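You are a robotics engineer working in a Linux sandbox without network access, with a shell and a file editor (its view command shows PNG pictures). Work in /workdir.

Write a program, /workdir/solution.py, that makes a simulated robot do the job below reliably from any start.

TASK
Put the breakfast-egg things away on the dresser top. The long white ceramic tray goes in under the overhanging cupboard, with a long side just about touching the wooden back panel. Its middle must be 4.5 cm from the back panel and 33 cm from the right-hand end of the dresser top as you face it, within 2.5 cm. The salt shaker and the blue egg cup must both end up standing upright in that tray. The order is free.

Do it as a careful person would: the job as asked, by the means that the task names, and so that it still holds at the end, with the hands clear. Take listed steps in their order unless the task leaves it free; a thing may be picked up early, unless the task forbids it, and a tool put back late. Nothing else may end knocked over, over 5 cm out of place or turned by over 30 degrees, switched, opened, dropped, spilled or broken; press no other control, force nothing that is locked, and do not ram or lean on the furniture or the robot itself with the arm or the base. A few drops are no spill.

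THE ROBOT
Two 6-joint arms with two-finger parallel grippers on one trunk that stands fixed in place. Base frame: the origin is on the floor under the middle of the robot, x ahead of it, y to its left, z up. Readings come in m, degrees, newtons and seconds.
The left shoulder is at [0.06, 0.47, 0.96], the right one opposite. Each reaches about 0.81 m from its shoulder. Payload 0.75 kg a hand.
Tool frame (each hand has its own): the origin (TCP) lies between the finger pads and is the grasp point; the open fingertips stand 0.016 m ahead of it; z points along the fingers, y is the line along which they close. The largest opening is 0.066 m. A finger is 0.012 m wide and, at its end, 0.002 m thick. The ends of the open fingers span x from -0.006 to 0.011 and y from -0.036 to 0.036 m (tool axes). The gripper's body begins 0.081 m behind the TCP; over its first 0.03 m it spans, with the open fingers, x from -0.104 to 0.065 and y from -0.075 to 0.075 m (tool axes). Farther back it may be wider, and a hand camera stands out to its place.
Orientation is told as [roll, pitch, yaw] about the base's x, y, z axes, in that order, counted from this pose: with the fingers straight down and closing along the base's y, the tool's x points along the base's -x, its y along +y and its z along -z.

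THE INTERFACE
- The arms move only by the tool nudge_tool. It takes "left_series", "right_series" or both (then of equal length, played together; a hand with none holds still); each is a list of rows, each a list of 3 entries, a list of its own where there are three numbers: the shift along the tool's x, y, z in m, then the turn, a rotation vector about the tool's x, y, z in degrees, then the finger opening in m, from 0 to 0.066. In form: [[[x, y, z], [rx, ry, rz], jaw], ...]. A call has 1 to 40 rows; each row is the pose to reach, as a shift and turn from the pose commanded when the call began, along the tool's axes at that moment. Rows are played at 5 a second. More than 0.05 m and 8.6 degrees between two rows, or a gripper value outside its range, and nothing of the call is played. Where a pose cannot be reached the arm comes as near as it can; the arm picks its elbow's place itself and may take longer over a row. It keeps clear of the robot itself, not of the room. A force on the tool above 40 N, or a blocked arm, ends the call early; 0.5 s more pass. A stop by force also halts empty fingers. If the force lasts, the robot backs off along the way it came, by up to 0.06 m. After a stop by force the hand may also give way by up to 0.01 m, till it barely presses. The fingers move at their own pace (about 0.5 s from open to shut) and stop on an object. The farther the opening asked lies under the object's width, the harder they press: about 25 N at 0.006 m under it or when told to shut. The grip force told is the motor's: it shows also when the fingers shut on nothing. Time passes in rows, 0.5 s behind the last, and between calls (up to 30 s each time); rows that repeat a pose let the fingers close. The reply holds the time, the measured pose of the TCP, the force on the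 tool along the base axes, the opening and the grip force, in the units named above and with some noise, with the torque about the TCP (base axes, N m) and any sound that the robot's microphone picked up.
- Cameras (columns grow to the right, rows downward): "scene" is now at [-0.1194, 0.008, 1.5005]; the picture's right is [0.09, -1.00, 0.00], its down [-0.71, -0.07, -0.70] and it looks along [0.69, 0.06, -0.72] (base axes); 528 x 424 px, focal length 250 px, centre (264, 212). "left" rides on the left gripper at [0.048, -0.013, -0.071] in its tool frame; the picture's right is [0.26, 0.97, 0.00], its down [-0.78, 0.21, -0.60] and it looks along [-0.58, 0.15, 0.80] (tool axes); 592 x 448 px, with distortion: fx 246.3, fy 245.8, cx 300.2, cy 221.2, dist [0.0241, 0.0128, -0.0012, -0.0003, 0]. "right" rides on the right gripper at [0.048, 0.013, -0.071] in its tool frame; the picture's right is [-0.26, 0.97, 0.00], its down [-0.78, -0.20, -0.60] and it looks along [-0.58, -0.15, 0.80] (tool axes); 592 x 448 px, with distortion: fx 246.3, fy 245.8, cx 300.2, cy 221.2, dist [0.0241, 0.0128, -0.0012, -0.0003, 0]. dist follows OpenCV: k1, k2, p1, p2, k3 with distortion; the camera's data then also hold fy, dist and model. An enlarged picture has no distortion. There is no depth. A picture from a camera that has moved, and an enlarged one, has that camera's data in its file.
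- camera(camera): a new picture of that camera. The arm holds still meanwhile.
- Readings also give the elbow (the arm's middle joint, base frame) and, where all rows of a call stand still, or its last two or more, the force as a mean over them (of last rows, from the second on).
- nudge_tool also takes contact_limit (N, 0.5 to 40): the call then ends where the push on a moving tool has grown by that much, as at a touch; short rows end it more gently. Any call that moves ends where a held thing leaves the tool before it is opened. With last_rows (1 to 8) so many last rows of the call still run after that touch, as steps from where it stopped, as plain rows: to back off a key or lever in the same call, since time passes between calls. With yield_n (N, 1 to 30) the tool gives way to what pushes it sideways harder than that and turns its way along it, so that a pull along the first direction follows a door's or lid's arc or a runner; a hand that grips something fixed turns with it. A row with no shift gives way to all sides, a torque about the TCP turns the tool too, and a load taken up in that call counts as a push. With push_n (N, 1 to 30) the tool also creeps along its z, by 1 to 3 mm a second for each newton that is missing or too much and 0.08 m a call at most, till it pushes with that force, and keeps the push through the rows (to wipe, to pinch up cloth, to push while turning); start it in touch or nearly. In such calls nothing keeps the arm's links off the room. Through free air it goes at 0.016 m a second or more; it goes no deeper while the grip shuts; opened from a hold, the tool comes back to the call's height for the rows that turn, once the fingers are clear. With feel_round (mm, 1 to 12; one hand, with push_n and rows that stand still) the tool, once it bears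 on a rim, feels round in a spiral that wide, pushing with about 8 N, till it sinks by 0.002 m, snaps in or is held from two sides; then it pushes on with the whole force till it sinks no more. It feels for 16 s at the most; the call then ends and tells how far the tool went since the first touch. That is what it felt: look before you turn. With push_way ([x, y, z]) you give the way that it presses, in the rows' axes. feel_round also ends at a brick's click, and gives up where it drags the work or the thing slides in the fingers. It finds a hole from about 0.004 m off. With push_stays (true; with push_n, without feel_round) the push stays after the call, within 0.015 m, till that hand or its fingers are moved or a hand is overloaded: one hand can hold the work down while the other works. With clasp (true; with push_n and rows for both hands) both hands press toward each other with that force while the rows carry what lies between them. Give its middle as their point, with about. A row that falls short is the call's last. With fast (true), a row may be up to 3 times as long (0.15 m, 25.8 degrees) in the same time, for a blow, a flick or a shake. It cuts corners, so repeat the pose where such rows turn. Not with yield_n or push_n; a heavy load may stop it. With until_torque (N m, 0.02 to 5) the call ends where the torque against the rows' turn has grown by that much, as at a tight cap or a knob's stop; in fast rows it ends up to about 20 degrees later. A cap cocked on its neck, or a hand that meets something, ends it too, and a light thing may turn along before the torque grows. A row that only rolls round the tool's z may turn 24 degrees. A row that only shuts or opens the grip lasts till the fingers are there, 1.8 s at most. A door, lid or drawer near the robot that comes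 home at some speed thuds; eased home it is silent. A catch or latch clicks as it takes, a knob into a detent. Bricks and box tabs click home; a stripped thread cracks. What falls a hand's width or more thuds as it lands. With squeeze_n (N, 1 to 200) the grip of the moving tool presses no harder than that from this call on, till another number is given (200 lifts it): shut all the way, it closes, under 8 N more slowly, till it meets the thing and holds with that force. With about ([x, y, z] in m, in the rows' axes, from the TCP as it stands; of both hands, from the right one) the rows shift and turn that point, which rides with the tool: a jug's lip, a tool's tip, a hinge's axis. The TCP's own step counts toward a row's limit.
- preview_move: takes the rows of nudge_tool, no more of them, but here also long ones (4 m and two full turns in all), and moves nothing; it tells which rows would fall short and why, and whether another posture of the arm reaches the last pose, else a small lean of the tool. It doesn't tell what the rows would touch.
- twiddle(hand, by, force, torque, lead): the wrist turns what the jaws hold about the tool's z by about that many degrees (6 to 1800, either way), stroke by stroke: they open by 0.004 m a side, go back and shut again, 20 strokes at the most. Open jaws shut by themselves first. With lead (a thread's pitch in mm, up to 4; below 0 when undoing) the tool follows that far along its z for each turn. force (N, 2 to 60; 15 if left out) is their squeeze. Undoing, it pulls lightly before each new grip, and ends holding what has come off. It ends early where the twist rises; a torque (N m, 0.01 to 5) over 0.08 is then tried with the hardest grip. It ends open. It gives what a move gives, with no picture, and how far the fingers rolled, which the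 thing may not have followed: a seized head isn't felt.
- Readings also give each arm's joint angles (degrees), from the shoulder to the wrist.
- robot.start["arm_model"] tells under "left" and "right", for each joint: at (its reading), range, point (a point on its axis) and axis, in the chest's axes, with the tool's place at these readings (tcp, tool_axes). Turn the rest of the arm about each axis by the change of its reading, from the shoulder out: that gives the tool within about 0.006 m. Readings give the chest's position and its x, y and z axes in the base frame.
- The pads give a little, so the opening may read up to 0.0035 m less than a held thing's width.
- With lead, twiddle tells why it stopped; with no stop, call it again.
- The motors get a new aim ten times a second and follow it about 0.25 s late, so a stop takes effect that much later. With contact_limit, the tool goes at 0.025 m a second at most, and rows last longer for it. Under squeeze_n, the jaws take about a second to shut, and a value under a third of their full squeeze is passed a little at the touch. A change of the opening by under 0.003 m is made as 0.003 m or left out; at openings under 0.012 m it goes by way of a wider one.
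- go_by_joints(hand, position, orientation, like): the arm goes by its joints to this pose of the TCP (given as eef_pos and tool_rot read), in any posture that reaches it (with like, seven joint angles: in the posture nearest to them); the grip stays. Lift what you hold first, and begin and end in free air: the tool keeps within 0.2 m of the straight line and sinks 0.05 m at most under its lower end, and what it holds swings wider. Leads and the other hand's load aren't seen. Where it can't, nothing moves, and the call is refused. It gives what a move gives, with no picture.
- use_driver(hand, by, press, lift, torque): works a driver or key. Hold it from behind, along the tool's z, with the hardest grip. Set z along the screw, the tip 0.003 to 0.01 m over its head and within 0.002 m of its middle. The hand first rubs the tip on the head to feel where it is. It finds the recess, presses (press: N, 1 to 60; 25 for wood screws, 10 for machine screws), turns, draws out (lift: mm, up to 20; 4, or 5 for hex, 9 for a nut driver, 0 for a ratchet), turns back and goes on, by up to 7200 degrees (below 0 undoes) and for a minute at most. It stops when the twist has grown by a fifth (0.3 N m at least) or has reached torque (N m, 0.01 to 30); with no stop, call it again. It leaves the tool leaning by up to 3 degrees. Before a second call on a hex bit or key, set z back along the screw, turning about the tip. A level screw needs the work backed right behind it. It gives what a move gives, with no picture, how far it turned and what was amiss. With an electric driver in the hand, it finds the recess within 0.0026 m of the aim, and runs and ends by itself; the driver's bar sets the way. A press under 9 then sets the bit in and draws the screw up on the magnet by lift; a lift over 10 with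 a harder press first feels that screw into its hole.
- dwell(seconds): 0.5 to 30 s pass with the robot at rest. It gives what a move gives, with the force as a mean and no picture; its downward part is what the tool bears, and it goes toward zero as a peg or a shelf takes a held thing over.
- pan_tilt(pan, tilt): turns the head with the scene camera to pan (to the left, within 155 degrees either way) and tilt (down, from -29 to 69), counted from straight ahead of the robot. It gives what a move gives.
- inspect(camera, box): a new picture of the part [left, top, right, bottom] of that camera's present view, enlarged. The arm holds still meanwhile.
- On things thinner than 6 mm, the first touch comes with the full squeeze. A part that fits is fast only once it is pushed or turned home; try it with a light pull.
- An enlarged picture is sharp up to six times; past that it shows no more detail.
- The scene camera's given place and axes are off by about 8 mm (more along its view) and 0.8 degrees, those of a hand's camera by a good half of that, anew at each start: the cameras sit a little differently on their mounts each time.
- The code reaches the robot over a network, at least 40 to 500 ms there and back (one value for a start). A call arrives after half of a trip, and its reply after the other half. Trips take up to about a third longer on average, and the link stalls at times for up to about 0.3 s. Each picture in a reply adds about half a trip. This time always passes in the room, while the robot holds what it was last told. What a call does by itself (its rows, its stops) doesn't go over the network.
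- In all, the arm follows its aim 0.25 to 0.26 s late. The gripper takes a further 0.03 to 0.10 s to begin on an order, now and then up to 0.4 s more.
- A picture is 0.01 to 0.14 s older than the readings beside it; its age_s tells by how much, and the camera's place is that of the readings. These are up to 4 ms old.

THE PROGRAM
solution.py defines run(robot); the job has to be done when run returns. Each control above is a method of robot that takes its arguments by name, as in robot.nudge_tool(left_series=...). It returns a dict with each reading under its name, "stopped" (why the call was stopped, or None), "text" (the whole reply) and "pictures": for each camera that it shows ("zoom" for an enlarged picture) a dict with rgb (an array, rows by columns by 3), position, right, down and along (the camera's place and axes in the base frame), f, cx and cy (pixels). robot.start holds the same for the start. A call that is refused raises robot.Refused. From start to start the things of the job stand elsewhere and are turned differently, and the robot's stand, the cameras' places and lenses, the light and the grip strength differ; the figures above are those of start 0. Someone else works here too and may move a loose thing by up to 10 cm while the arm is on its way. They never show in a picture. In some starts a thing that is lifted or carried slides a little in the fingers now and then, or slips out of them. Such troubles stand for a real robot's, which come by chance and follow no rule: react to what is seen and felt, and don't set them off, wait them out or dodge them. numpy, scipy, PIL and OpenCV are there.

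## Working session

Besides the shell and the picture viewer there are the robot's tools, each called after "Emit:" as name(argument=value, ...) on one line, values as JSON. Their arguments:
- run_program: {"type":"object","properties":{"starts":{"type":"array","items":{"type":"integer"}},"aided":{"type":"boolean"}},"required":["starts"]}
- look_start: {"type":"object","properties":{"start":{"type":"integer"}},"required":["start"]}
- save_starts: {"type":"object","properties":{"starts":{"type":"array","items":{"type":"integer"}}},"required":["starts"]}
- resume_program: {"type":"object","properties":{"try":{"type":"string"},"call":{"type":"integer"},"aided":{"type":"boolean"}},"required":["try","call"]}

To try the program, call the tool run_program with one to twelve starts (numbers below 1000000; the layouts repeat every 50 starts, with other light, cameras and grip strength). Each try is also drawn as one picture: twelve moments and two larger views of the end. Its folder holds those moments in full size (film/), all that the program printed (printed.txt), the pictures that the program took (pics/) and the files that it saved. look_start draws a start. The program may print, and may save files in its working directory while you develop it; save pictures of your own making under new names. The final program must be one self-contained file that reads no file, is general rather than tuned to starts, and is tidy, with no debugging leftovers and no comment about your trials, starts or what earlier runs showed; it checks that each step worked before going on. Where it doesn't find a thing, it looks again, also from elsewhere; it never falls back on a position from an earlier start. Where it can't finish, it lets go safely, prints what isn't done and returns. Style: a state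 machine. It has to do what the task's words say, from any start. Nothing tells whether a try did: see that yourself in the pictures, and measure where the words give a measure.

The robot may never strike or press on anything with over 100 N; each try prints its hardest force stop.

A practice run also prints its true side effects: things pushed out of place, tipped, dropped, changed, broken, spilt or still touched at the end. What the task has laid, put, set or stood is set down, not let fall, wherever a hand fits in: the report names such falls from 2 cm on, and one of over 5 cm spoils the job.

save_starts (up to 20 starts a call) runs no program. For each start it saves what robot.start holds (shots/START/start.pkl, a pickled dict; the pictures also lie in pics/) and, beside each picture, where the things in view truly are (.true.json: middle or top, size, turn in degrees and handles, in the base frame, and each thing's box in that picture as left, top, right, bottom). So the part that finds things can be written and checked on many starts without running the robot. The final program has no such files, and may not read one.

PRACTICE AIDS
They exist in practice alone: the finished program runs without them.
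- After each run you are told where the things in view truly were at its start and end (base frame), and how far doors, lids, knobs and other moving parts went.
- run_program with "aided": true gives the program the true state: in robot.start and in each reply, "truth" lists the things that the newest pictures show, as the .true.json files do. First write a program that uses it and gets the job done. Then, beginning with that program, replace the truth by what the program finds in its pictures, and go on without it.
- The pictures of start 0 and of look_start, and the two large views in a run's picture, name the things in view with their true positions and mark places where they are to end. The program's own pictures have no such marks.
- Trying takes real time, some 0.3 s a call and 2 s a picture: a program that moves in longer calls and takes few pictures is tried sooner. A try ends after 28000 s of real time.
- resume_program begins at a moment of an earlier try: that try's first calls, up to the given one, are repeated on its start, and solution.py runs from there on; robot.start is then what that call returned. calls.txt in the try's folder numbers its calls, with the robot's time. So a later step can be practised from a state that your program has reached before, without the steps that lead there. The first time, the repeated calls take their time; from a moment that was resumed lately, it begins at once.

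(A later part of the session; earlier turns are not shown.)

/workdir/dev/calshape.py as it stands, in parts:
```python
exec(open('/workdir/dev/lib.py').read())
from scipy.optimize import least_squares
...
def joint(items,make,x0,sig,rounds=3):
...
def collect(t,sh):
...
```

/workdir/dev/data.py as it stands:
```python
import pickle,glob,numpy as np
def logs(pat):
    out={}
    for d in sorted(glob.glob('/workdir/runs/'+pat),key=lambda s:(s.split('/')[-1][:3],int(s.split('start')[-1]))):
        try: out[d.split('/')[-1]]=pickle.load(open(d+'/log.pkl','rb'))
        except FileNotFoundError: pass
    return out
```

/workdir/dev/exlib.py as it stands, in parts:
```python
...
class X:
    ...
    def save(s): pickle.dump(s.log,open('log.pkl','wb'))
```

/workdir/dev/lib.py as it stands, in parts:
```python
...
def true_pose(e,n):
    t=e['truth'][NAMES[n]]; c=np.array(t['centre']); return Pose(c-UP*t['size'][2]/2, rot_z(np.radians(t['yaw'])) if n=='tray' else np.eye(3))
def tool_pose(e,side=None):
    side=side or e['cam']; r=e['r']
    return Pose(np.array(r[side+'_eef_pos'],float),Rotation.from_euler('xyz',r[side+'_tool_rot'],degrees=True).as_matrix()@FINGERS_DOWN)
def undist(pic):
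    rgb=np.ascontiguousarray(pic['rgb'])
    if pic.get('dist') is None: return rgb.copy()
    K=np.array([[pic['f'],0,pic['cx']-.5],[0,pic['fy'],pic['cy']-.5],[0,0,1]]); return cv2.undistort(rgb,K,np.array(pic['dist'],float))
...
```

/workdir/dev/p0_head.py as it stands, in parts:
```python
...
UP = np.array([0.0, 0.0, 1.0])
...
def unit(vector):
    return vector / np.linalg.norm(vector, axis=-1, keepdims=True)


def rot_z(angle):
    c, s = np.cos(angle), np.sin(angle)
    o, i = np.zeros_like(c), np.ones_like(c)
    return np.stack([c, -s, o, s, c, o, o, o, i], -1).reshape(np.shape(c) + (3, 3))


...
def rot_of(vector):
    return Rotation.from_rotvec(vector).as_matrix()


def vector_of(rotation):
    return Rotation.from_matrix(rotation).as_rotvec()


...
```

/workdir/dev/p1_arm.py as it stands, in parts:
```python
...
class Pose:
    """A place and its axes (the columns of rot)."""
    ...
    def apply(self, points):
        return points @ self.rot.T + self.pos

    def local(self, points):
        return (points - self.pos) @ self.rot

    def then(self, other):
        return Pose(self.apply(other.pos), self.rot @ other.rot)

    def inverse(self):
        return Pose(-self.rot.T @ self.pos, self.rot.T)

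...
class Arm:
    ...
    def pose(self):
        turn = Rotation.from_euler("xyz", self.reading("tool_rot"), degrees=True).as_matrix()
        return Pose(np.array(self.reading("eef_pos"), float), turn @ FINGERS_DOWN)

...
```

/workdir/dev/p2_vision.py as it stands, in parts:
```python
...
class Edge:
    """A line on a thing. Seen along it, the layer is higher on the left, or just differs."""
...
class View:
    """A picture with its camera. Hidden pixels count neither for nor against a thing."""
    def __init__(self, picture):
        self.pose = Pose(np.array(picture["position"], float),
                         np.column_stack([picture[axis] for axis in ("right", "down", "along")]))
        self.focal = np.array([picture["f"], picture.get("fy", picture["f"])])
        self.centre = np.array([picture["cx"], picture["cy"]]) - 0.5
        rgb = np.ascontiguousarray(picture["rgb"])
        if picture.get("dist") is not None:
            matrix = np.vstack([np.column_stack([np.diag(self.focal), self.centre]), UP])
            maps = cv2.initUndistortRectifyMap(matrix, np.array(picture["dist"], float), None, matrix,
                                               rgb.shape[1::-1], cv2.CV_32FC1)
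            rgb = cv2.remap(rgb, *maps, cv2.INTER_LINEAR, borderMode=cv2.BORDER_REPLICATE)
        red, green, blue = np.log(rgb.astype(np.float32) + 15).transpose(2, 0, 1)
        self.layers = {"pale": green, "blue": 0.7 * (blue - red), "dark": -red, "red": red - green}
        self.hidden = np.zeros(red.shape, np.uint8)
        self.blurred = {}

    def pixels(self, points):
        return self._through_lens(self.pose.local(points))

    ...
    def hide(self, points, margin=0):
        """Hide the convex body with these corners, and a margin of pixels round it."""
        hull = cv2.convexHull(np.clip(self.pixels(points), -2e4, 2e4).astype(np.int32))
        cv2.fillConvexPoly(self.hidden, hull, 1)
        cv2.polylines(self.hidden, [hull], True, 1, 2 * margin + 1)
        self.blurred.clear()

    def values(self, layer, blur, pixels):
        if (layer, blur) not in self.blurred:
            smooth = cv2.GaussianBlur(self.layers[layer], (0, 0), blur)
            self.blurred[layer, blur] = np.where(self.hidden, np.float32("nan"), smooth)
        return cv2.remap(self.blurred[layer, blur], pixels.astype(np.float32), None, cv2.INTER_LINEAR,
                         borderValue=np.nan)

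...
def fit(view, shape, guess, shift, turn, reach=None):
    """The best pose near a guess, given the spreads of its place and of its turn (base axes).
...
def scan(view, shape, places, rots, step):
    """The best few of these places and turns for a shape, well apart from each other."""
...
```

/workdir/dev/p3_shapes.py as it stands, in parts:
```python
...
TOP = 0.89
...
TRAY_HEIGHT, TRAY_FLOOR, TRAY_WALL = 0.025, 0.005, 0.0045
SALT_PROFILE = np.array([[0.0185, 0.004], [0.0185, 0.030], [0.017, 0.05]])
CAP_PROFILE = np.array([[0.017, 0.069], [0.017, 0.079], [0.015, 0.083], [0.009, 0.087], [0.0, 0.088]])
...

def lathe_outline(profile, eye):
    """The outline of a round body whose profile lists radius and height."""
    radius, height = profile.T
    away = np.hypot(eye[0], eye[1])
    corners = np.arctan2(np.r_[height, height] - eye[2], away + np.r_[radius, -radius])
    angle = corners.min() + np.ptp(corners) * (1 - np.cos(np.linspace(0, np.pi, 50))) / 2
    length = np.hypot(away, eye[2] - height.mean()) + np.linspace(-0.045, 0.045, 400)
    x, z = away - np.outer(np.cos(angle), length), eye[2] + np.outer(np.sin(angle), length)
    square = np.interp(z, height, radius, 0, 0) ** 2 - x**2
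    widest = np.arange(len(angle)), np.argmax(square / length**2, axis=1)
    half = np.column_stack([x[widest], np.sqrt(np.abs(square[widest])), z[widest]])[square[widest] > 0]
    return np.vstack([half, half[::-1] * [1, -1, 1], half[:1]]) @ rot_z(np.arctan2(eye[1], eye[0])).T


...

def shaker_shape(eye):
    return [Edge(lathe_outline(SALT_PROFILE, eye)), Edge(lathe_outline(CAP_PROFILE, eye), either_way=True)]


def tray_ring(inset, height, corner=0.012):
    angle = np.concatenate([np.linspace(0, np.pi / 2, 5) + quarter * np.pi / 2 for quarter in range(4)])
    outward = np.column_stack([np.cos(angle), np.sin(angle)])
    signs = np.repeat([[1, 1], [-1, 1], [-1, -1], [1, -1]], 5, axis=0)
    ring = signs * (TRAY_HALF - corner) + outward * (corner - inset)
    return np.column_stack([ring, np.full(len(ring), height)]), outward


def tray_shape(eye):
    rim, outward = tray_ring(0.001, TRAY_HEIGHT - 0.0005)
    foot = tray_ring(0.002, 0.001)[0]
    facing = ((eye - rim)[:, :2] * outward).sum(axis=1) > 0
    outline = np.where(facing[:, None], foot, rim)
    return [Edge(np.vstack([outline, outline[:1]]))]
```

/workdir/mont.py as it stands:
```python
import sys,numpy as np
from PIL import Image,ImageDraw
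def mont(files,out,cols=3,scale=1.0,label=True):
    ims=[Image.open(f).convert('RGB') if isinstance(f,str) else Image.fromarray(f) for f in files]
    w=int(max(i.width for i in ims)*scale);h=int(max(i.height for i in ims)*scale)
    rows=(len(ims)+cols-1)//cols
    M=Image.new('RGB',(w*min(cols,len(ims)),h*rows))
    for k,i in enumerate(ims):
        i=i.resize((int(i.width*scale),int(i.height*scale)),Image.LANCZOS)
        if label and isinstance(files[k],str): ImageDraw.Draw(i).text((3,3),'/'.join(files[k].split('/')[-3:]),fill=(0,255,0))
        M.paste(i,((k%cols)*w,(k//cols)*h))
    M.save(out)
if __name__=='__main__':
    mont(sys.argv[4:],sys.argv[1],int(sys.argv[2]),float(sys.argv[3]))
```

View /workdir/m.png

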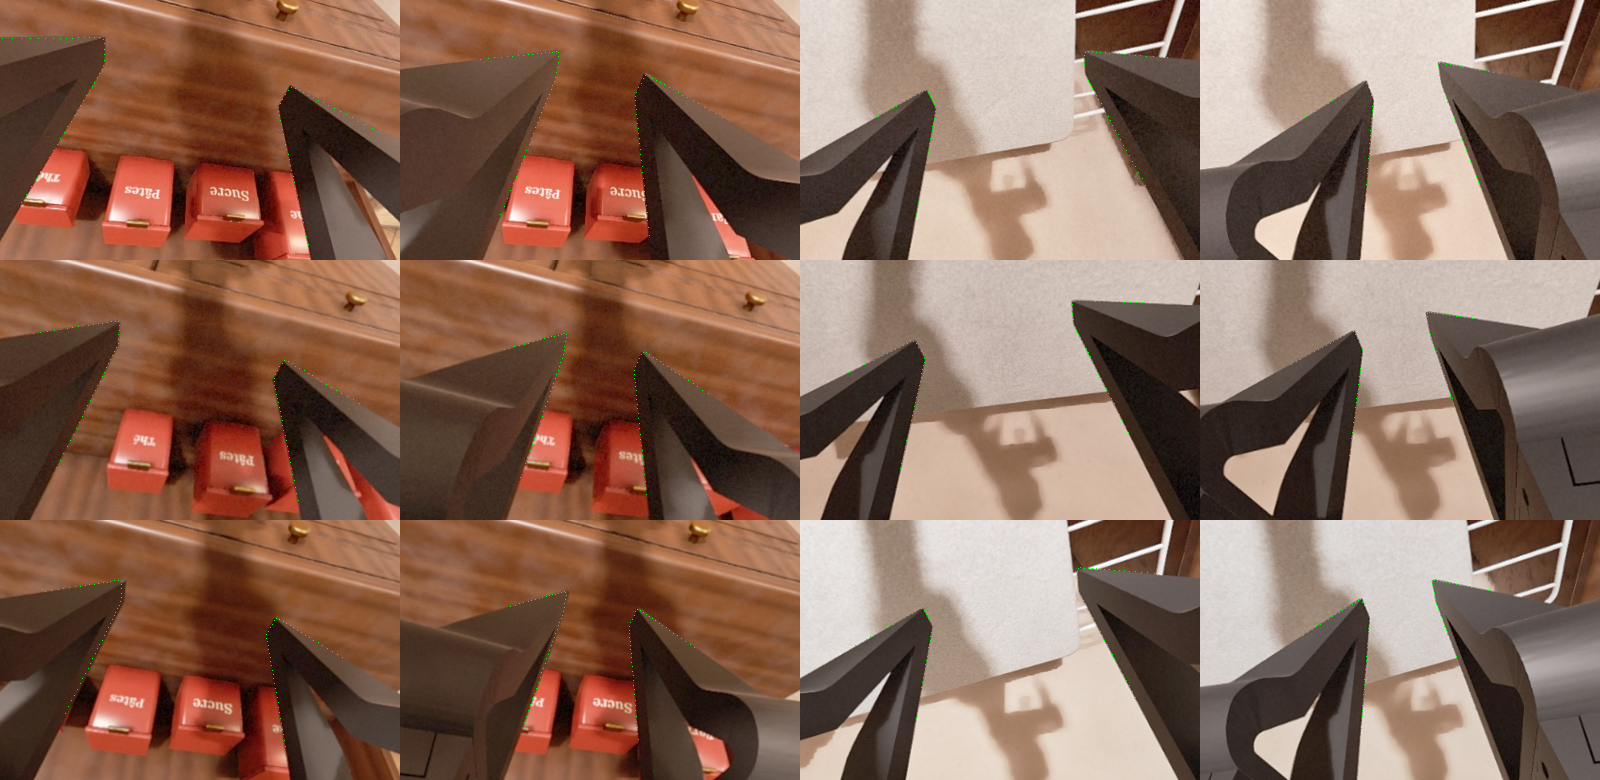

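```bash
cd /workdir && python3 - <<'E'
s=open('dev/p3_shapes.py').read()
a=s.index('SALT_PROFILE'); b=s.index('\n\n\ndef lathe_outline')
s=s[:a]+'''SALT_PROFILE = np.array([[0.018, 0.005], [0.0169, 0.051]])
CAP_PROFILE = np.array([[0.0164, 0.069], [0.0164, 0.08], [0.0116, 0.084], [0.004, 0.0875]])
CUP_PROFILE = np.array([[0.0203, 0.0], [0.0084, 0.0122], [0.0205, 0.034], [0.0232, 0.052]])
FINGER_EDGE = np.array([[0.0134, 0.0157, -0.013], [0.0082, 0.0004, 0.016], [-0.0017, 0.0, 0.016],
                        [-0.0185, 0.0047, -0.03]])
FINGER_CORNERS = np.array([*FINGER_EDGE, [0.026, 0.028, -0.036], [0.03, 0.0, -0.05], [-0.03, 0.006, -0.06],
                           [0.03, 0.04, -0.06]])'''+s[b:]
s+='''

def both_fingers(points, gap):
    left = points + [0, gap / 2, 0]
    return left, left * [1, -1, 1]


def fingers_shape(gap):
    left, right = both_fingers(FINGER_EDGE, gap)
    return lambda eye: [Edge(left, "dark"), Edge(right[::-1], "dark")]
'''
open('dev/p3_shapes.py','w').write(s)
s=open('dev/lib.py').read()
s+='''
I3=Pose(np.zeros(3),np.eye(3))
def mounts(L):
    M={}
    for h in('left','right'):
        es=[e for e in L if e['tag']=='finger' and e['cam']==h]
        if not es: continue
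        e=es[0]; v=View(e['pic']); v.pose=tool_pose(e).inverse().then(v.pose)
        s=fit(v,fingers_shape(e['r'][h+'_finger_gap']),I3,0.007,0.05); M[h]=s.pose.inverse().then(v.pose); M[h+'s']=s
    return M
def hand_view(e,M,margin=4):
    v=View(e['pic'])
    if e['cam']!='scene':
        T=tool_pose(e); v.pose=T.then(M[e['cam']])
        for f in both_fingers(FINGER_CORNERS,e['r'][e['cam']+'_finger_gap']): v.hide(T.apply(f),margin)
    return v
'''
open('dev/lib.py','w').write(s)
E
cat > t.py <<'E'
exec(open('dev/calshape.py').read())
it=[i for i in collect('tray',tray_shape) if i['e']['cam']=='scene' or i['e']['pic']['position'][2]>1.0]
def mk(x):
    def sh(eye):
        rim,outward=tray_ring(x[0],x[1],x[4]); foot=tray_ring(x[2],x[3],x[4])[0]
        o=np.where((((eye-rim)[:,:2]*outward).sum(1)>0)[:,None],foot,rim); return [Edge(np.vstack([o,o[:1]]))]
    return sh
x=joint(it,mk,np.array([1,24.5,2,1,12])/1000,np.array([.002,.0003,.002,.0005,.003]))
it=collect('salt',shaker_shape); zs=np.arange(0.02,0.075,0.0005); prof=[]
for i in it:
    eye=i['pose'].local(i['v'].pose.pos); a=np.arctan2(eye[1],eye[0])+np.linspace(-.8,.8,15)
    P=np.stack([np.column_stack([.0174*np.cos(a),.0174*np.sin(a),0*a+z]) for z in zs]); p=i['v'].values('pale',.5,i['v'].pixels(i['pose'].apply(P))).mean(1); prof.append(p-p[0])
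sc=np.array([i['e']['cam']=='scene' for i in it]); prof=np.array(prof)
for z,a,b in zip(zs,np.nanmean(prof[sc],0),np.nanmean(prof[~sc],0)):
    if .028<z<.038 or .048<z<.054: print('%.4f %.2f %.2f'%(z,a,b),end=' | ')
ims=[]
for k,L in list(logs('008*').items())[:6]:
    M=mounts(L); print(k,(M['lefts'].pose.pos*1000).round(1),(M['rights'].pose.pos*1000).round(1),'%.2f %.2f'%(M['lefts'].quality,M['rights'].quality))
    for e in [[e for e in L if e['tag']=='finger'][j] for j in ((0,3) if len(ims)%4 else (2,1))]:
        v=hand_view(e,M); im=(255*(undist(e['pic'])/255.)**.6).astype(np.uint8); cv2.drawContours(im,cv2.findContours(v.hidden,1,1)[0],-1,(0,255,0),1); ims.append(im)
mont(ims,'m.png',4,.7)
E
python3 t.py
```

```text
tray 36
round 0 median res 0.19 [-0.5 21.4  0.1  0.5  8. ]
round 1 median res 0.216 [-1.7 14.6 -1.2 -5.4  7.3]
round 2 median res 0.233 [-1.7 14.6 -1.2 -5.3  7.3]
salt 36
0.0280 0.02 0.03 | 0.0285 0.02 0.03 | 0.0290 0.02 0.03 | 0.0295 0.02 0.04 | 0.0300 0.02 0.04 | 0.0305 0.02 0.04 | 0.0310 0.02 0.04 | 0.0315 0.03 0.03 | 0.0320 0.03 0.02 | 0.0325 0.02 0.00 | 0.0330 -0.01 -0.04 | 0.0335 -0.11 -0.09 | 0.0340 -0.24 -0.11 | 0.0345 -0.24 -0.10 | 0.0350 -0.13 -0.05 | 0.0355 -0.02 0.01 | 0.0360 0.03 0.04 | 0.0365 0.04 0.06 | 0.0370 0.05 0.07 | 0.0375 0.05 0.07 | 0.0480 0.06 0.09 | 0.0485 0.06 0.10 | 0.0490 0.06 0.10 | 0.0495 0.06 0.10 | 0.0500 0.06 0.10 | 0.0505 0.06 0.10 | 0.0510 0.06 0.10 | 0.0515 0.06 0.10 | 0.0520 0.06 0.09 | 0.0525 0.06 0.08 | 0.0530 0.05 0.05 | 0.0535 -0.01 0.02 | 008_start0 [ 6.5 -2.3 -7.2] [-2.9  2.   5.4] 0.65 0.65
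008_start1 [-3.   1.4 -2.2] [ 3.2 -1.2  7.9] 0.69 0.78
008_start2 [-5.7 -0.6  3.3] [-2.2 -0.5  6.3] 0.51 0.65
008_start4 [  7.6  -1.9 -12.7] [ 4.   1.7 -8.6] 0.65 0.50
008_start5 [-6.1 -1.5  9.7] [ 1.1 -1.9 -3.9] 0.63 0.66
008_start6 [ 2.7 -1.4 -2.1] [ 1.1  0.1 -0. ] 0.66 0.59
```

View /workdir/m.png

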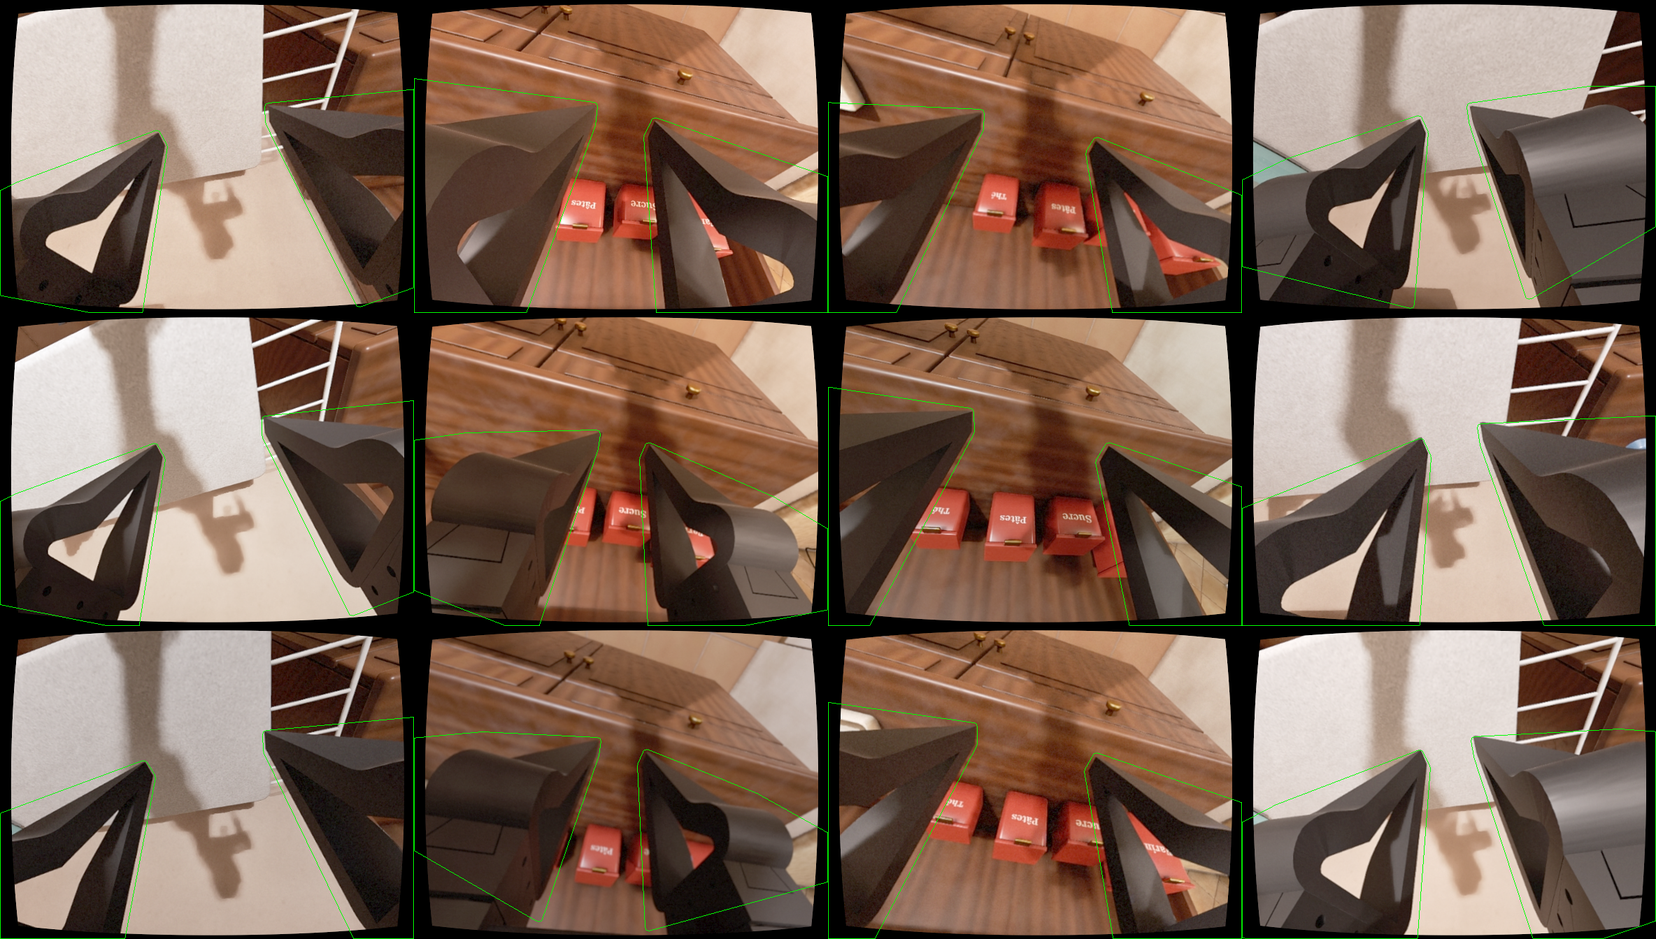

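```bash
cd /workdir && python3 - <<'E'
s=open('dev/p3_shapes.py').read()
s=s.replace("np.vstack([half, half[::-1] * [1, -1, 1], half[:1]])","np.vstack([half[::-1] * [1, -1, 1], half])")
s=s.replace("SALT_PROFILE = np.array([[0.018, 0.005], [0.0169, 0.051]])","SALT_PROFILE = np.array([[0.018, 0.005], [0.0168, 0.054]])\nSALT_LINE = 0.0342")
a=s.index('def shaker_shape'); b=s.index('def tray_ring')
s=s[:a]+'''def shaker_shape(eye):
    """The salt's outline, its top, the thin dark line round it, and the cap's outline."""
    salt, top = lathe_outline(SALT_PROFILE, eye), SALT_PROFILE[-1, 1]
    angle = np.arctan2(eye[1], eye[0]) + np.linspace(-1, 1, 9)
    arc = np.column_stack([0.0172 * np.cos(angle), 0.0172 * np.sin(angle), 0 * angle])
    return [Edge(salt[salt[:, 2] < top - 0.001]), Edge(arc + top * UP, either_way=True),
            Edge(arc + (SALT_LINE + 0.0006) * UP), Edge(arc[::-1] + (SALT_LINE - 0.0006) * UP),
            Edge(lathe_outline(CAP_PROFILE, eye), either_way=True)]


'''+s[b:]
s=s.replace("corner=0.012","corner=0.008").replace("tray_ring(0.001, TRAY_HEIGHT - 0.0005)","tray_ring(0.0, TRAY_HEIGHT - 0.0015)").replace("tray_ring(0.002, 0.001)","tray_ring(0.0005, 0.0025)")
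open('dev/p3_shapes.py','w').write(s)
s=open('dev/p2_vision.py').read()
s=s.replace('''        rgb = np.ascontiguousarray(picture["rgb"])
''','''        rgb = picture["rgb"].astype(np.float32)
''').replace("cv2.INTER_LINEAR, borderMode=cv2.BORDER_REPLICATE)","cv2.INTER_LINEAR, borderValue=(np.nan,) * 3)").replace("np.log(rgb.astype(np.float32) + 15)","np.log(rgb + 15)")
s=s.replace('''        self.hidden = np.zeros(red.shape, np.uint8)
''','''        self.hidden = np.isnan(red).astype(np.uint8)
''').replace('''            smooth = cv2.GaussianBlur(self.layers[layer], (0, 0), blur)
            self.blurred[layer, blur] = np.where(self.hidden, np.float32("nan"), smooth)
''','''            total = cv2.GaussianBlur(np.where(self.hidden, 0, self.layers[layer]), (0, 0), blur)
            weight = cv2.GaussianBlur(1 - self.hidden.astype(np.float32), (0, 0), blur)
            self.blurred[layer, blur] = total / np.where(self.hidden, np.nan, weight)
''')
open('dev/p2_vision.py','w').write(s)
s=open('dev/lib.py').read()
s+='''
SHAPES={'salt':shaker_shape,'cup':cup_shape,'tray':tray_shape}
def true_camera(L):
    from scipy.optimize import least_squares
    obs=[]
    for t in SHAPES:
        e=[e for e in L if e['tag']=='z'+t][0]; v=View(e['pic']); p=true_pose(e,t)
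        s=fit(v,SHAPES[t],p,[0.012,0.012,0.003 if t=='tray' else 0.0002],[0.3,0.3,1])
        for q in ([[a*.0425,b*.1,.012] for a in(-1,1) for b in(-1,1)] if t=='tray' else [[0,0,.026]]*2):
            obs.append((p.apply(np.array(q)),unit(v.pose.local(s.pose.apply(np.array(q))))))
    P,R=map(np.array,zip(*obs)); c0=v.pose
    cam=lambda d:Pose(c0.pos+d[:3]*0.008,rot_of(d[3:]*0.012)@c0.rot)
    r=least_squares(lambda d:np.r_[((unit(cam(d).local(P))-R)/0.0007).ravel(),d],np.zeros(6))
    return cam(r.x),r
'''
open('dev/lib.py','w').write(s)
E
cat > t.py <<'E'
exec(open('dev/lib.py').read())
D=logs('008*'); acc=[]; ref=None; CAM={}
for k,L in D.items():
    c,r=true_camera(L); CAM[k]=(c.pos,c.rot); print(k,(r.x[:3]*8).round(1),np.degrees(r.x[3:]*.012).round(2),'res %.2f'%np.abs(r.fun[:-6]).mean())
import pickle; pickle.dump(CAM,open('dev/cams.pkl','wb'))
ims=[]
for k,tag in (('008_start0','zback'),('008_start0','survey'),('008_start1','zback'),('008_start1','survey')):
    e=[e for e in D[k] if e['tag']==tag][0]; v=View(e['pic']); v.pose=Pose(*CAM[k])
    o=np.array([0.765,e['truth']['dresser top']['top'][1]-0.63,0.89])
    im=cv2.resize((255*(e['pic']['rgb']/255.)**.55).astype(np.uint8),None,fx=1.7,fy=1.7,interpolation=cv2.INTER_CUBIC)
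    segs=[([-.455,0,0],[0,0,0]),([0,0.04,0],[0,.5,0]),([-.455,0,0],[-.455,.6,0]),([-.165,.02,0],[-.165,.02,.35]),([-.165,.04,0],[-.165,.04,.35]),([-.235,0,.355],[-.235,.6,.355]),([-.165,.04,0],[0,.04,0])]
    for a,b in segs:
        for u,w in v.pixels(np.linspace(a,b,14)+o): cv2.circle(im,(int((u+.5)*1.7),int((w+.5)*1.7)),1,(0,255,0),-1)
    ims.append(im)
mont(ims,'m.png',2,1)
E
python3 t.py
```

```text
008_start0 [-3.6  4.2  6.9] [0.08 0.57 0.24] res 0.47
008_start1 [13.5  0.8  2.7] [-0.17  0.02  0.65] res 0.40
008_start2 [2.8 3.5 5.8] [0.09 0.54 0.44] res 0.28
008_start4 [-12.1  -1.5   0.9] [-0.36 -0.22 -0.61] res 0.27
008_start5 [16.4  5.7  1.2] [-0.28  0.38  0.74] res 0.39
008_start6 [-3.1 -0.3  2.5] [0.01 0.65 0.16] res 0.44
008_start7 [ 6.5 -5.7  4. ] [-0.4   0.14 -0.31] res 0.24
008_start8 [ 8.1 -6.6  6.6] [-0.25  0.11  0.52] res 0.29
008_start9 [13.1  3.9  0.3] [0.09 0.96 0.14] res 0.78
008_start10 [14.2  3.4  0.3] [-0.69 -0.    0.97] res 0.67
008_start11 [-6.  15.7 13.6] [-0.5  -0.17 -0.41] res 0.67
008_start12 [-2.1  2.1  1.4] [-0.29  1.13 -0.78] res 0.85
```

View /workdir/m.png

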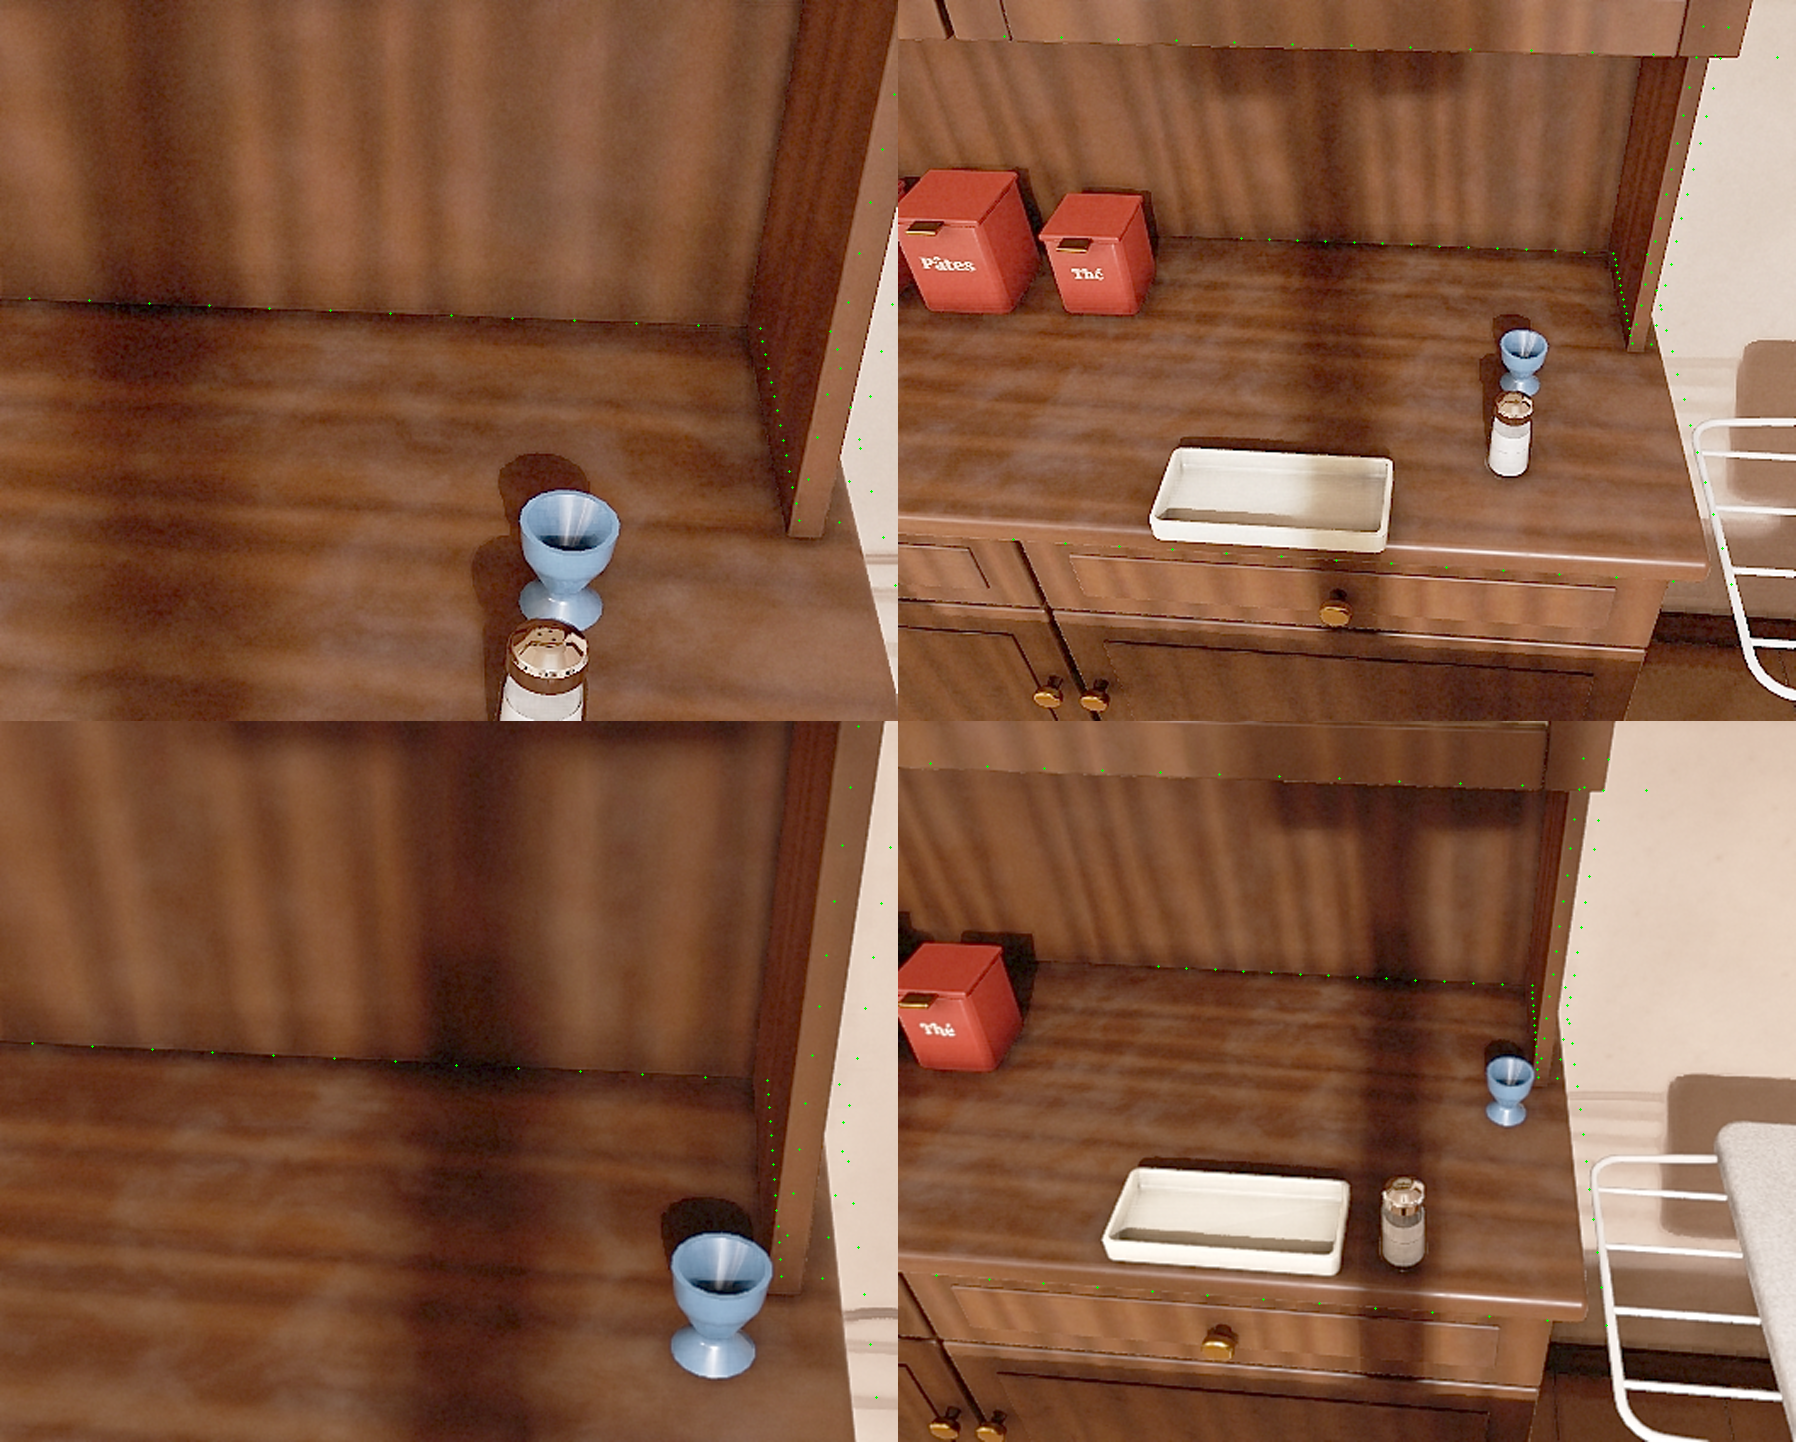

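```bash
cd /workdir && cat > t.py <<'E'
exec(open('dev/lib.py').read())
import pickle; CAM=pickle.load(open('dev/cams.pkl','rb')); D=logs('008*')
E_=[('back x',[0,.06,0],[0,.45,0],[1,0,0],'zback'),('back x',[0,.06,0],[0,.45,0],[1,0,0],'survey'),('front x',[-.445,.02,0],[-.445,.6,0],[1,0,0],'survey'),('end y',[-.42,0,0],[-.17,0,0],[0,1,0],'survey'),
('side y',[-.178,.03,.04],[-.178,.03,.3],[0,1,0],'survey'),('cupb z',[-.235,.05,.355],[-.235,.6,.355],[0,0,1],'survey'),('inner foot y',[-.17,.048,0],[-.02,.048,0],[0,1,0],'zback'),('cupb y',[-.235,.03,.36],[-.235,.03,.39],[0,1,0],'survey')]
s=np.arange(-.03,.0301,.00025); ims=[]
for nm,a,b,d,tag in E_:
    im=np.full((420,481,3),255,np.uint8)
    for g in range(-30,31,10): cv2.line(im,(240+g*8,0),(240+g*8,420),(200,200,200),1)
    for j,(k,L) in enumerate(D.items()):
        e=[e for e in L if e['tag']==tag][0]; v=View(e['pic']); v.pose=Pose(*CAM[k]); o=np.array([0.765,e['truth']['dresser top']['top'][1]-0.63,0.89])
        P=np.linspace(a,b,200)[None]+o+s[:,None,None]*np.array(d); p=np.nanmedian(v.values('pale',.4,v.pixels(P)),1); p=np.nan_to_num(p-np.nanmean(p))
        sc=40 if nm[:3] in('end','sid') or nm=='cupb y' else 120
        cv2.polylines(im,[np.column_stack([240+s*8000,60+j*27-p*sc]).astype(np.int32)],False,[(200,0,0),(0,130,0),(0,0,200)][j%3],1,cv2.LINE_AA)
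    cv2.putText(im,nm+' '+tag,(5,15),0,.5,(0,0,0)); ims.append(im)
mont(ims,'m.png',4,1)
E
python3 t.py 2>&1 | grep -v -i warn | head
```

```text
  P=np.linspace(a,b,200)[None]+o+s[:,None,None]*np.array(d); p=np.nanmedian(v.values('pale',.4,v.pixels(P)),1); p=np.nan_to_num(p-np.nanmean(p))
```

View /workdir/m.png

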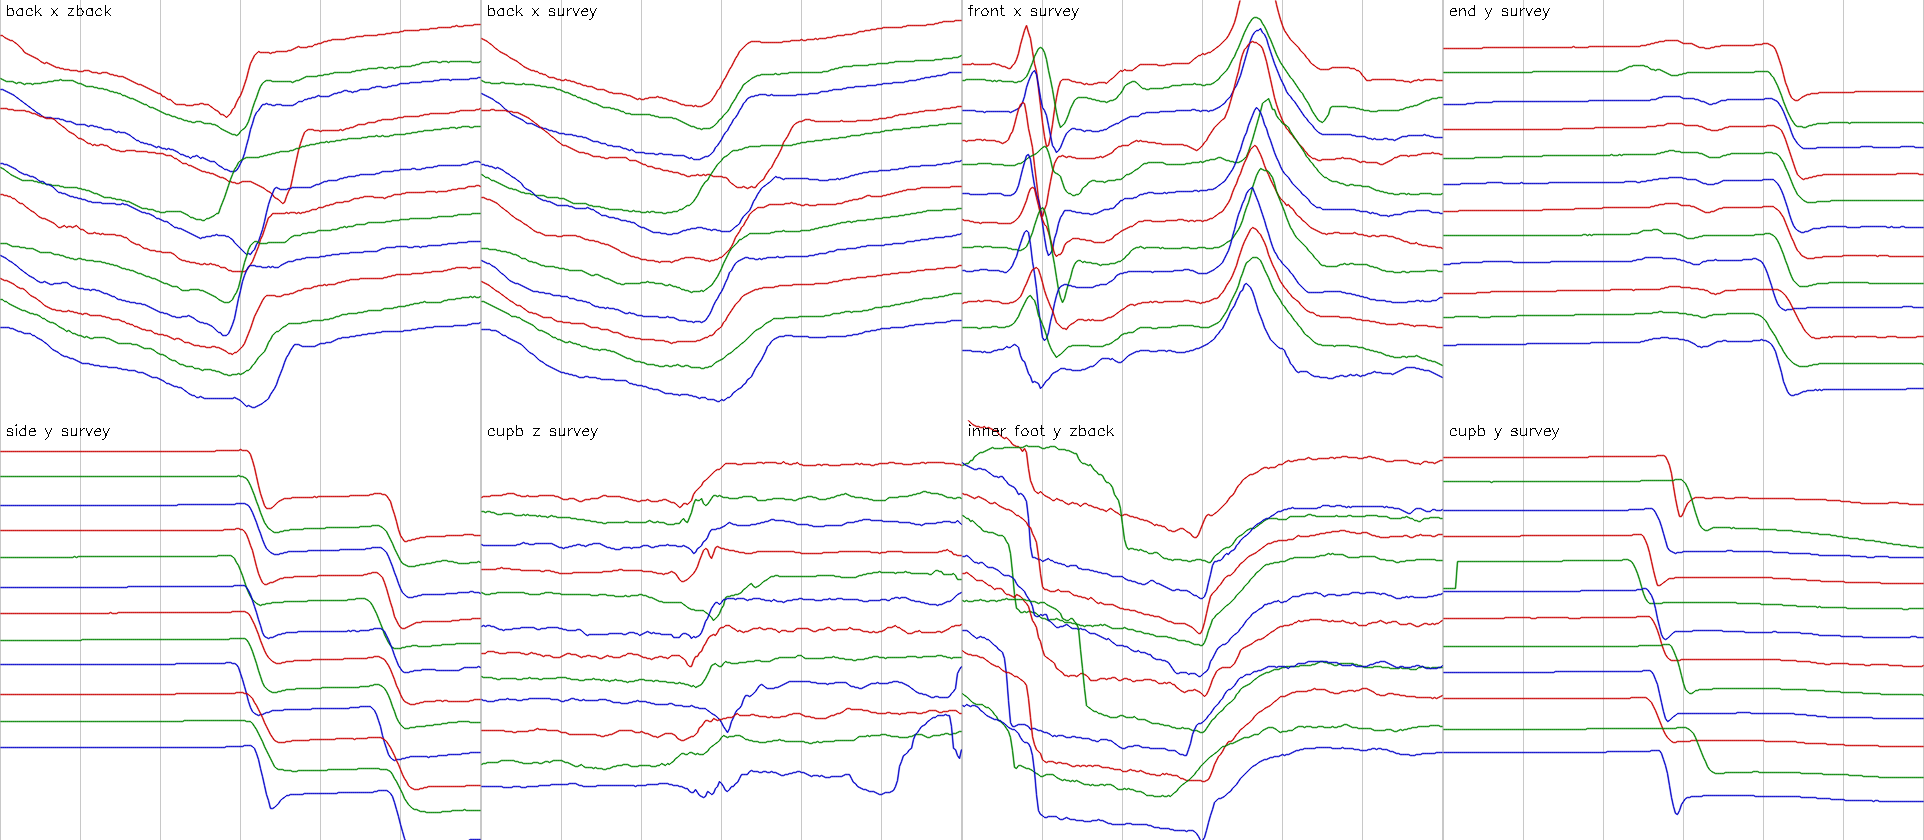

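```bash
cd /workdir && ls start0/pics shots/0/pics; cat start0/pics/000_scene.json | head -c 1500; python3 -c "
from PIL import Image
im=Image.open('start0/pics/000_scene.png'); print(im.size); im.resize((im.width*2,im.height*2),Image.LANCZOS).save('m.png')"
```

```text
shots/0/pics:
000_left.json
000_left.png
000_left.true.json
000_right.json
000_right.png
000_right.true.json
000_scene.json
000_scene.png
000_scene.true.json

start0/pics:
000_left.json
000_left.png
000_right.json
000_right.png
000_scene.json
000_scene.png
{"position": [-0.1194, 0.008, 1.5005], "right": [0.0908, -0.9959, 0.0], "down": [-0.7137, -0.065, -0.6974], "along": [0.6945, 0.0633, -0.7167], "f": 250.2, "cx": 264.0, "cy": 212.0, "age_s": 0.035}(528, 424)
```

View /workdir/m.png

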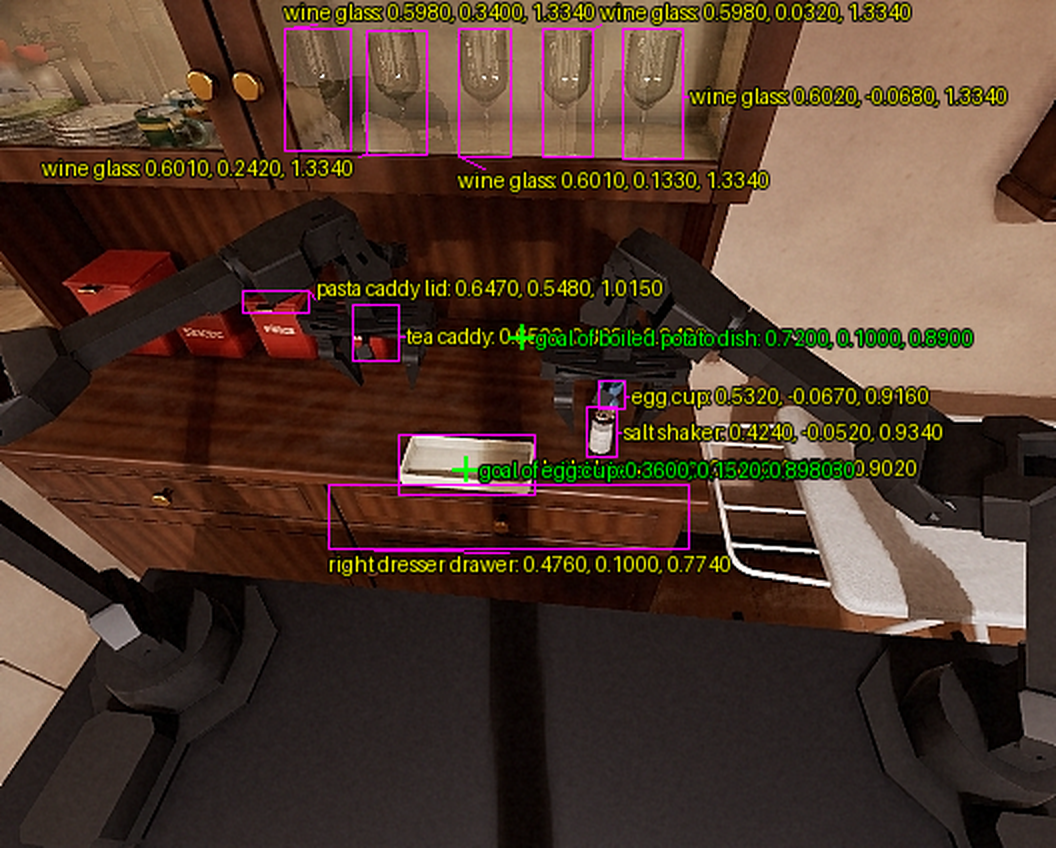

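```bash
cd /workdir && cat >> dev/p3_shapes.py <<'E'


def dresser_shape(eye):
    """The origin is the back right corner of the top; x points into the back panel."""
    lines = [[[-0.38, 0.005, 0], [-0.16, 0.005, 0]],  # the right-hand end of the top
             [[-0.178, 0.0245, 0.03], [-0.178, 0.0245, 0.3]],  # both front edges of the side panel
             [[-0.178, 0.0415, 0.03], [-0.178, 0.0415, 0.3]],
             [[0, 0.05, 0], [0, 0.45, 0]],  # the foot of the back panel
             [[-0.4355, 0.02, 0], [-0.4355, 0.45, 0]],  # both sides of the gleam on the front edge
             [[-0.4415, 0.45, 0], [-0.4415, 0.02, 0]]]
    return [Edge(np.array(line)[::-1]) for line in lines]
E
cat > t.py <<'E'
exec(open('dev/lib.py').read())
import time,pickle
D=logs('00[678]*')
def grid(xs,ys,step,z):
    g=np.mgrid[xs[0]:xs[1]:step,ys[0]:ys[1]:step].reshape(2,-1).T; return np.column_stack([g,np.full(len(g),z)])
for k,L in D.items():
  for n,e in enumerate([e for e in L if e['tag']=='survey']):
    v=View(e['pic']); t0=time.time(); out=k[2:]+' '
    if n==0:
        c=scan(v,dresser_shape,grid((.62,.92),(-.45,.1),.008,TOP),rot_z(np.radians([-6,-3,0,3,6.])),0.008)
        F=[fit(v,dresser_shape,p,[.012,.012,.008],[.7,.7,2]) for p in c]; b=max(F,key=lambda s:s.quality)
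        o=np.array([0.765,e['truth']['dresser top']['top'][1]-0.6225,0.89])
        out+='dr %s %s q%s'%(((b.pose.pos-o)*1000).round().astype(int),np.degrees(vector_of(b.pose.rot)).round(1),np.round([float(f.quality) for f in F],2))
        fix=Pose(o,np.eye(3)).then(b.pose.inverse())
    v.pose=fix.then(v.pose)
    for t in('tray','salt','cup'):
        st=.012 if t=='tray' else .005
        c=scan(v,SHAPES[t],grid((.33,.75),(o[1],o[1]+.65),st,TOP),rot_z(np.radians(np.arange(-80,91,10.) if t=='tray' else [0.])),st)
        F=[fit(v,SHAPES[t],p,[st,st,.001],[.2,.2,6 if t=='tray' else .2]) for p in c]; b=max(F,key=lambda s:s.quality)
        out+=' %s %s %s'%(t,((b.pose.pos-true_pose(e,t).pos)*1000).round().astype(int)[:2],np.round([float(f.quality) for f in F],2))
    print(out,'t%.1f'%(time.time()-t0))
E
python3 t.py
```

```text
7_start3 dr [-41  -3  16] [-0.1 -0.6  0. ] q[0.51 0.34 0.52] tray [17 -8] [0.81 0.81 0.37] salt [13 -2] [0.55 0.44 0.37] cup [ 6 -5] [0.72 0.39 0.7 ] t1.1
7_start3  tray [19 -8] [0.7  0.38 0.36] salt [18 -6] [0.34 0.36 0.29] cup [23 -7] [0.42 0.25 0.21] t0.8
7_start3  tray [  0 -14] [0.71 0.37 0.32] salt [ 20 -11] [0.32 0.32 0.3 ] cup [  7 -12] [0.53 0.22 0.23] t0.9
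7_start17 dr [-31   8  16] [ 0.2 -1.   0.8] q[0.55 0.41 0.52] tray [21 -9] [0.81 0.81 0.44] salt [16 -3] [0.57 0.43 0.56] cup [ 9 -5] [0.72 0.39 0.71] t1.0
7_start17  tray [ 24 -14] [0.8  0.53 0.8 ] salt [649 163] [0.29 0.28 0.25] cup [43  8] [0.25 0.23 0.23] t0.9
7_start17  tray [  5 -20] [0.79 0.79 0.45] salt [700 213] [0.28 0.26 0.26] cup [-65  89] [0.35 0.32 0.25] t0.8
8_start0 dr [ 12 -19  -3] [-0.5  0.5 -2.2] q[0.53 0.53 0.53] tray [-16  -4] [0.85 0.54 0.85] salt [-11  -3] [0.58 0.46 0.45] cup [-6  1] [0.69 0.45 0.39] t1.1
8_start1 dr [ -9 -10  -4] [ 0.1  0.5 -0.8] q[0.57 0.36 0.56] tray [-8  1] [0.86 0.5  0.86] salt [-9  1] [0.6  0.44 0.42] cup [-6  1] [0.68 0.41 0.68] t1.1
8_start2 dr [ 13 -13  -5] [ 0.2 -0.1 -0.2] q[0.51 0.51 0.44] tray [-7  3] [0.84 0.84 0.48] salt [-8  4] [0.56 0.46 0.32] cup [-6  2] [0.7  0.45 0.33] t1.0
8_start4 dr [ 44  10 -21] [ 0.7 -0.   1.1] q[0.52 0.53 0.48] tray [-19  10] [0.8  0.53 0.49] salt [-14   7] [0.56 0.43 0.45] cup [-16   5] [0.69 0.48 0.32] t1.1
8_start5 dr [ -3 -20  -8] [ 0.4  0.1 -1.2] q[0.52 0.52 0.32] tray [-4  6] [0.75 0.46 0.75] salt [-7  2] [0.55 0.46 0.53] cup [-7  4] [0.66 0.41 0.28] t1.1
8_start6 dr [19 -4  3] [ 0.1 -0.3 -0.1] q[0.51 0.48 0.37] tray [-7  3] [0.85 0.85 0.38] salt [-10   3] [0.57 0.42 0.43] cup [-8  2] [0.69 0.44 0.44] t1.1
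8_start7 dr [ 18   6 -19] [ 0.6  1.6 -0.7] q[0.54 0.41 0.53] tray [-28   3] [0.85 0.85 0.53] salt [-24   1] [0.57 0.42 0.56] cup [-17   3] [0.68 0.43 0.38] t1.1
8_start8 dr [  1  -3 -11] [-0.   0.3 -1. ] q[0.49 0.45 0.5 ] tray [-7  5] [0.85 0.85 0.85] salt [-9  0] [0.57 0.44 0.35] cup [-6  2] [0.7  0.44 0.69] t1.1
8_start9 dr [ 22 -20  -6] [ 0.1  0.6 -1.2] q[0.49 0.34 0.34] tray [-20   9] [0.79 0.58 0.46] salt [-23   7] [0.53 0.43 0.36] cup [-17   5] [0.68 0.45 0.68] t1.1
8_start10 dr [ -6 -14 -10] [ 0.4 -0.  -1.2] q[0.5  0.31 0.45] tray [-7  5] [0.83 0.83 0.42] salt [-8  0] [0.54 0.42 0.53] cup [-5  2] [0.67 0.43 0.34] t1.1
8_start11 dr [-31   7  13] [-0.  -0.5  0.7] q[0.49 0.54 0.39] tray [ 21 -17] [0.75 0.75 0.76] salt [13 -9] [0.53 0.42 0.36] cup [13 -3] [0.71 0.42 0.32] t1.1
8_start12 dr [ 83  -1 -26] [ 0.6 -0.3  1.1] q[0.46 0.45 0.5 ] tray [-34  26] [0.71 0.68 0.47] salt [-37   6] [0.44 0.56 0.31] cup [-22  13] [0.67 0.66 0.32] t1.1
```

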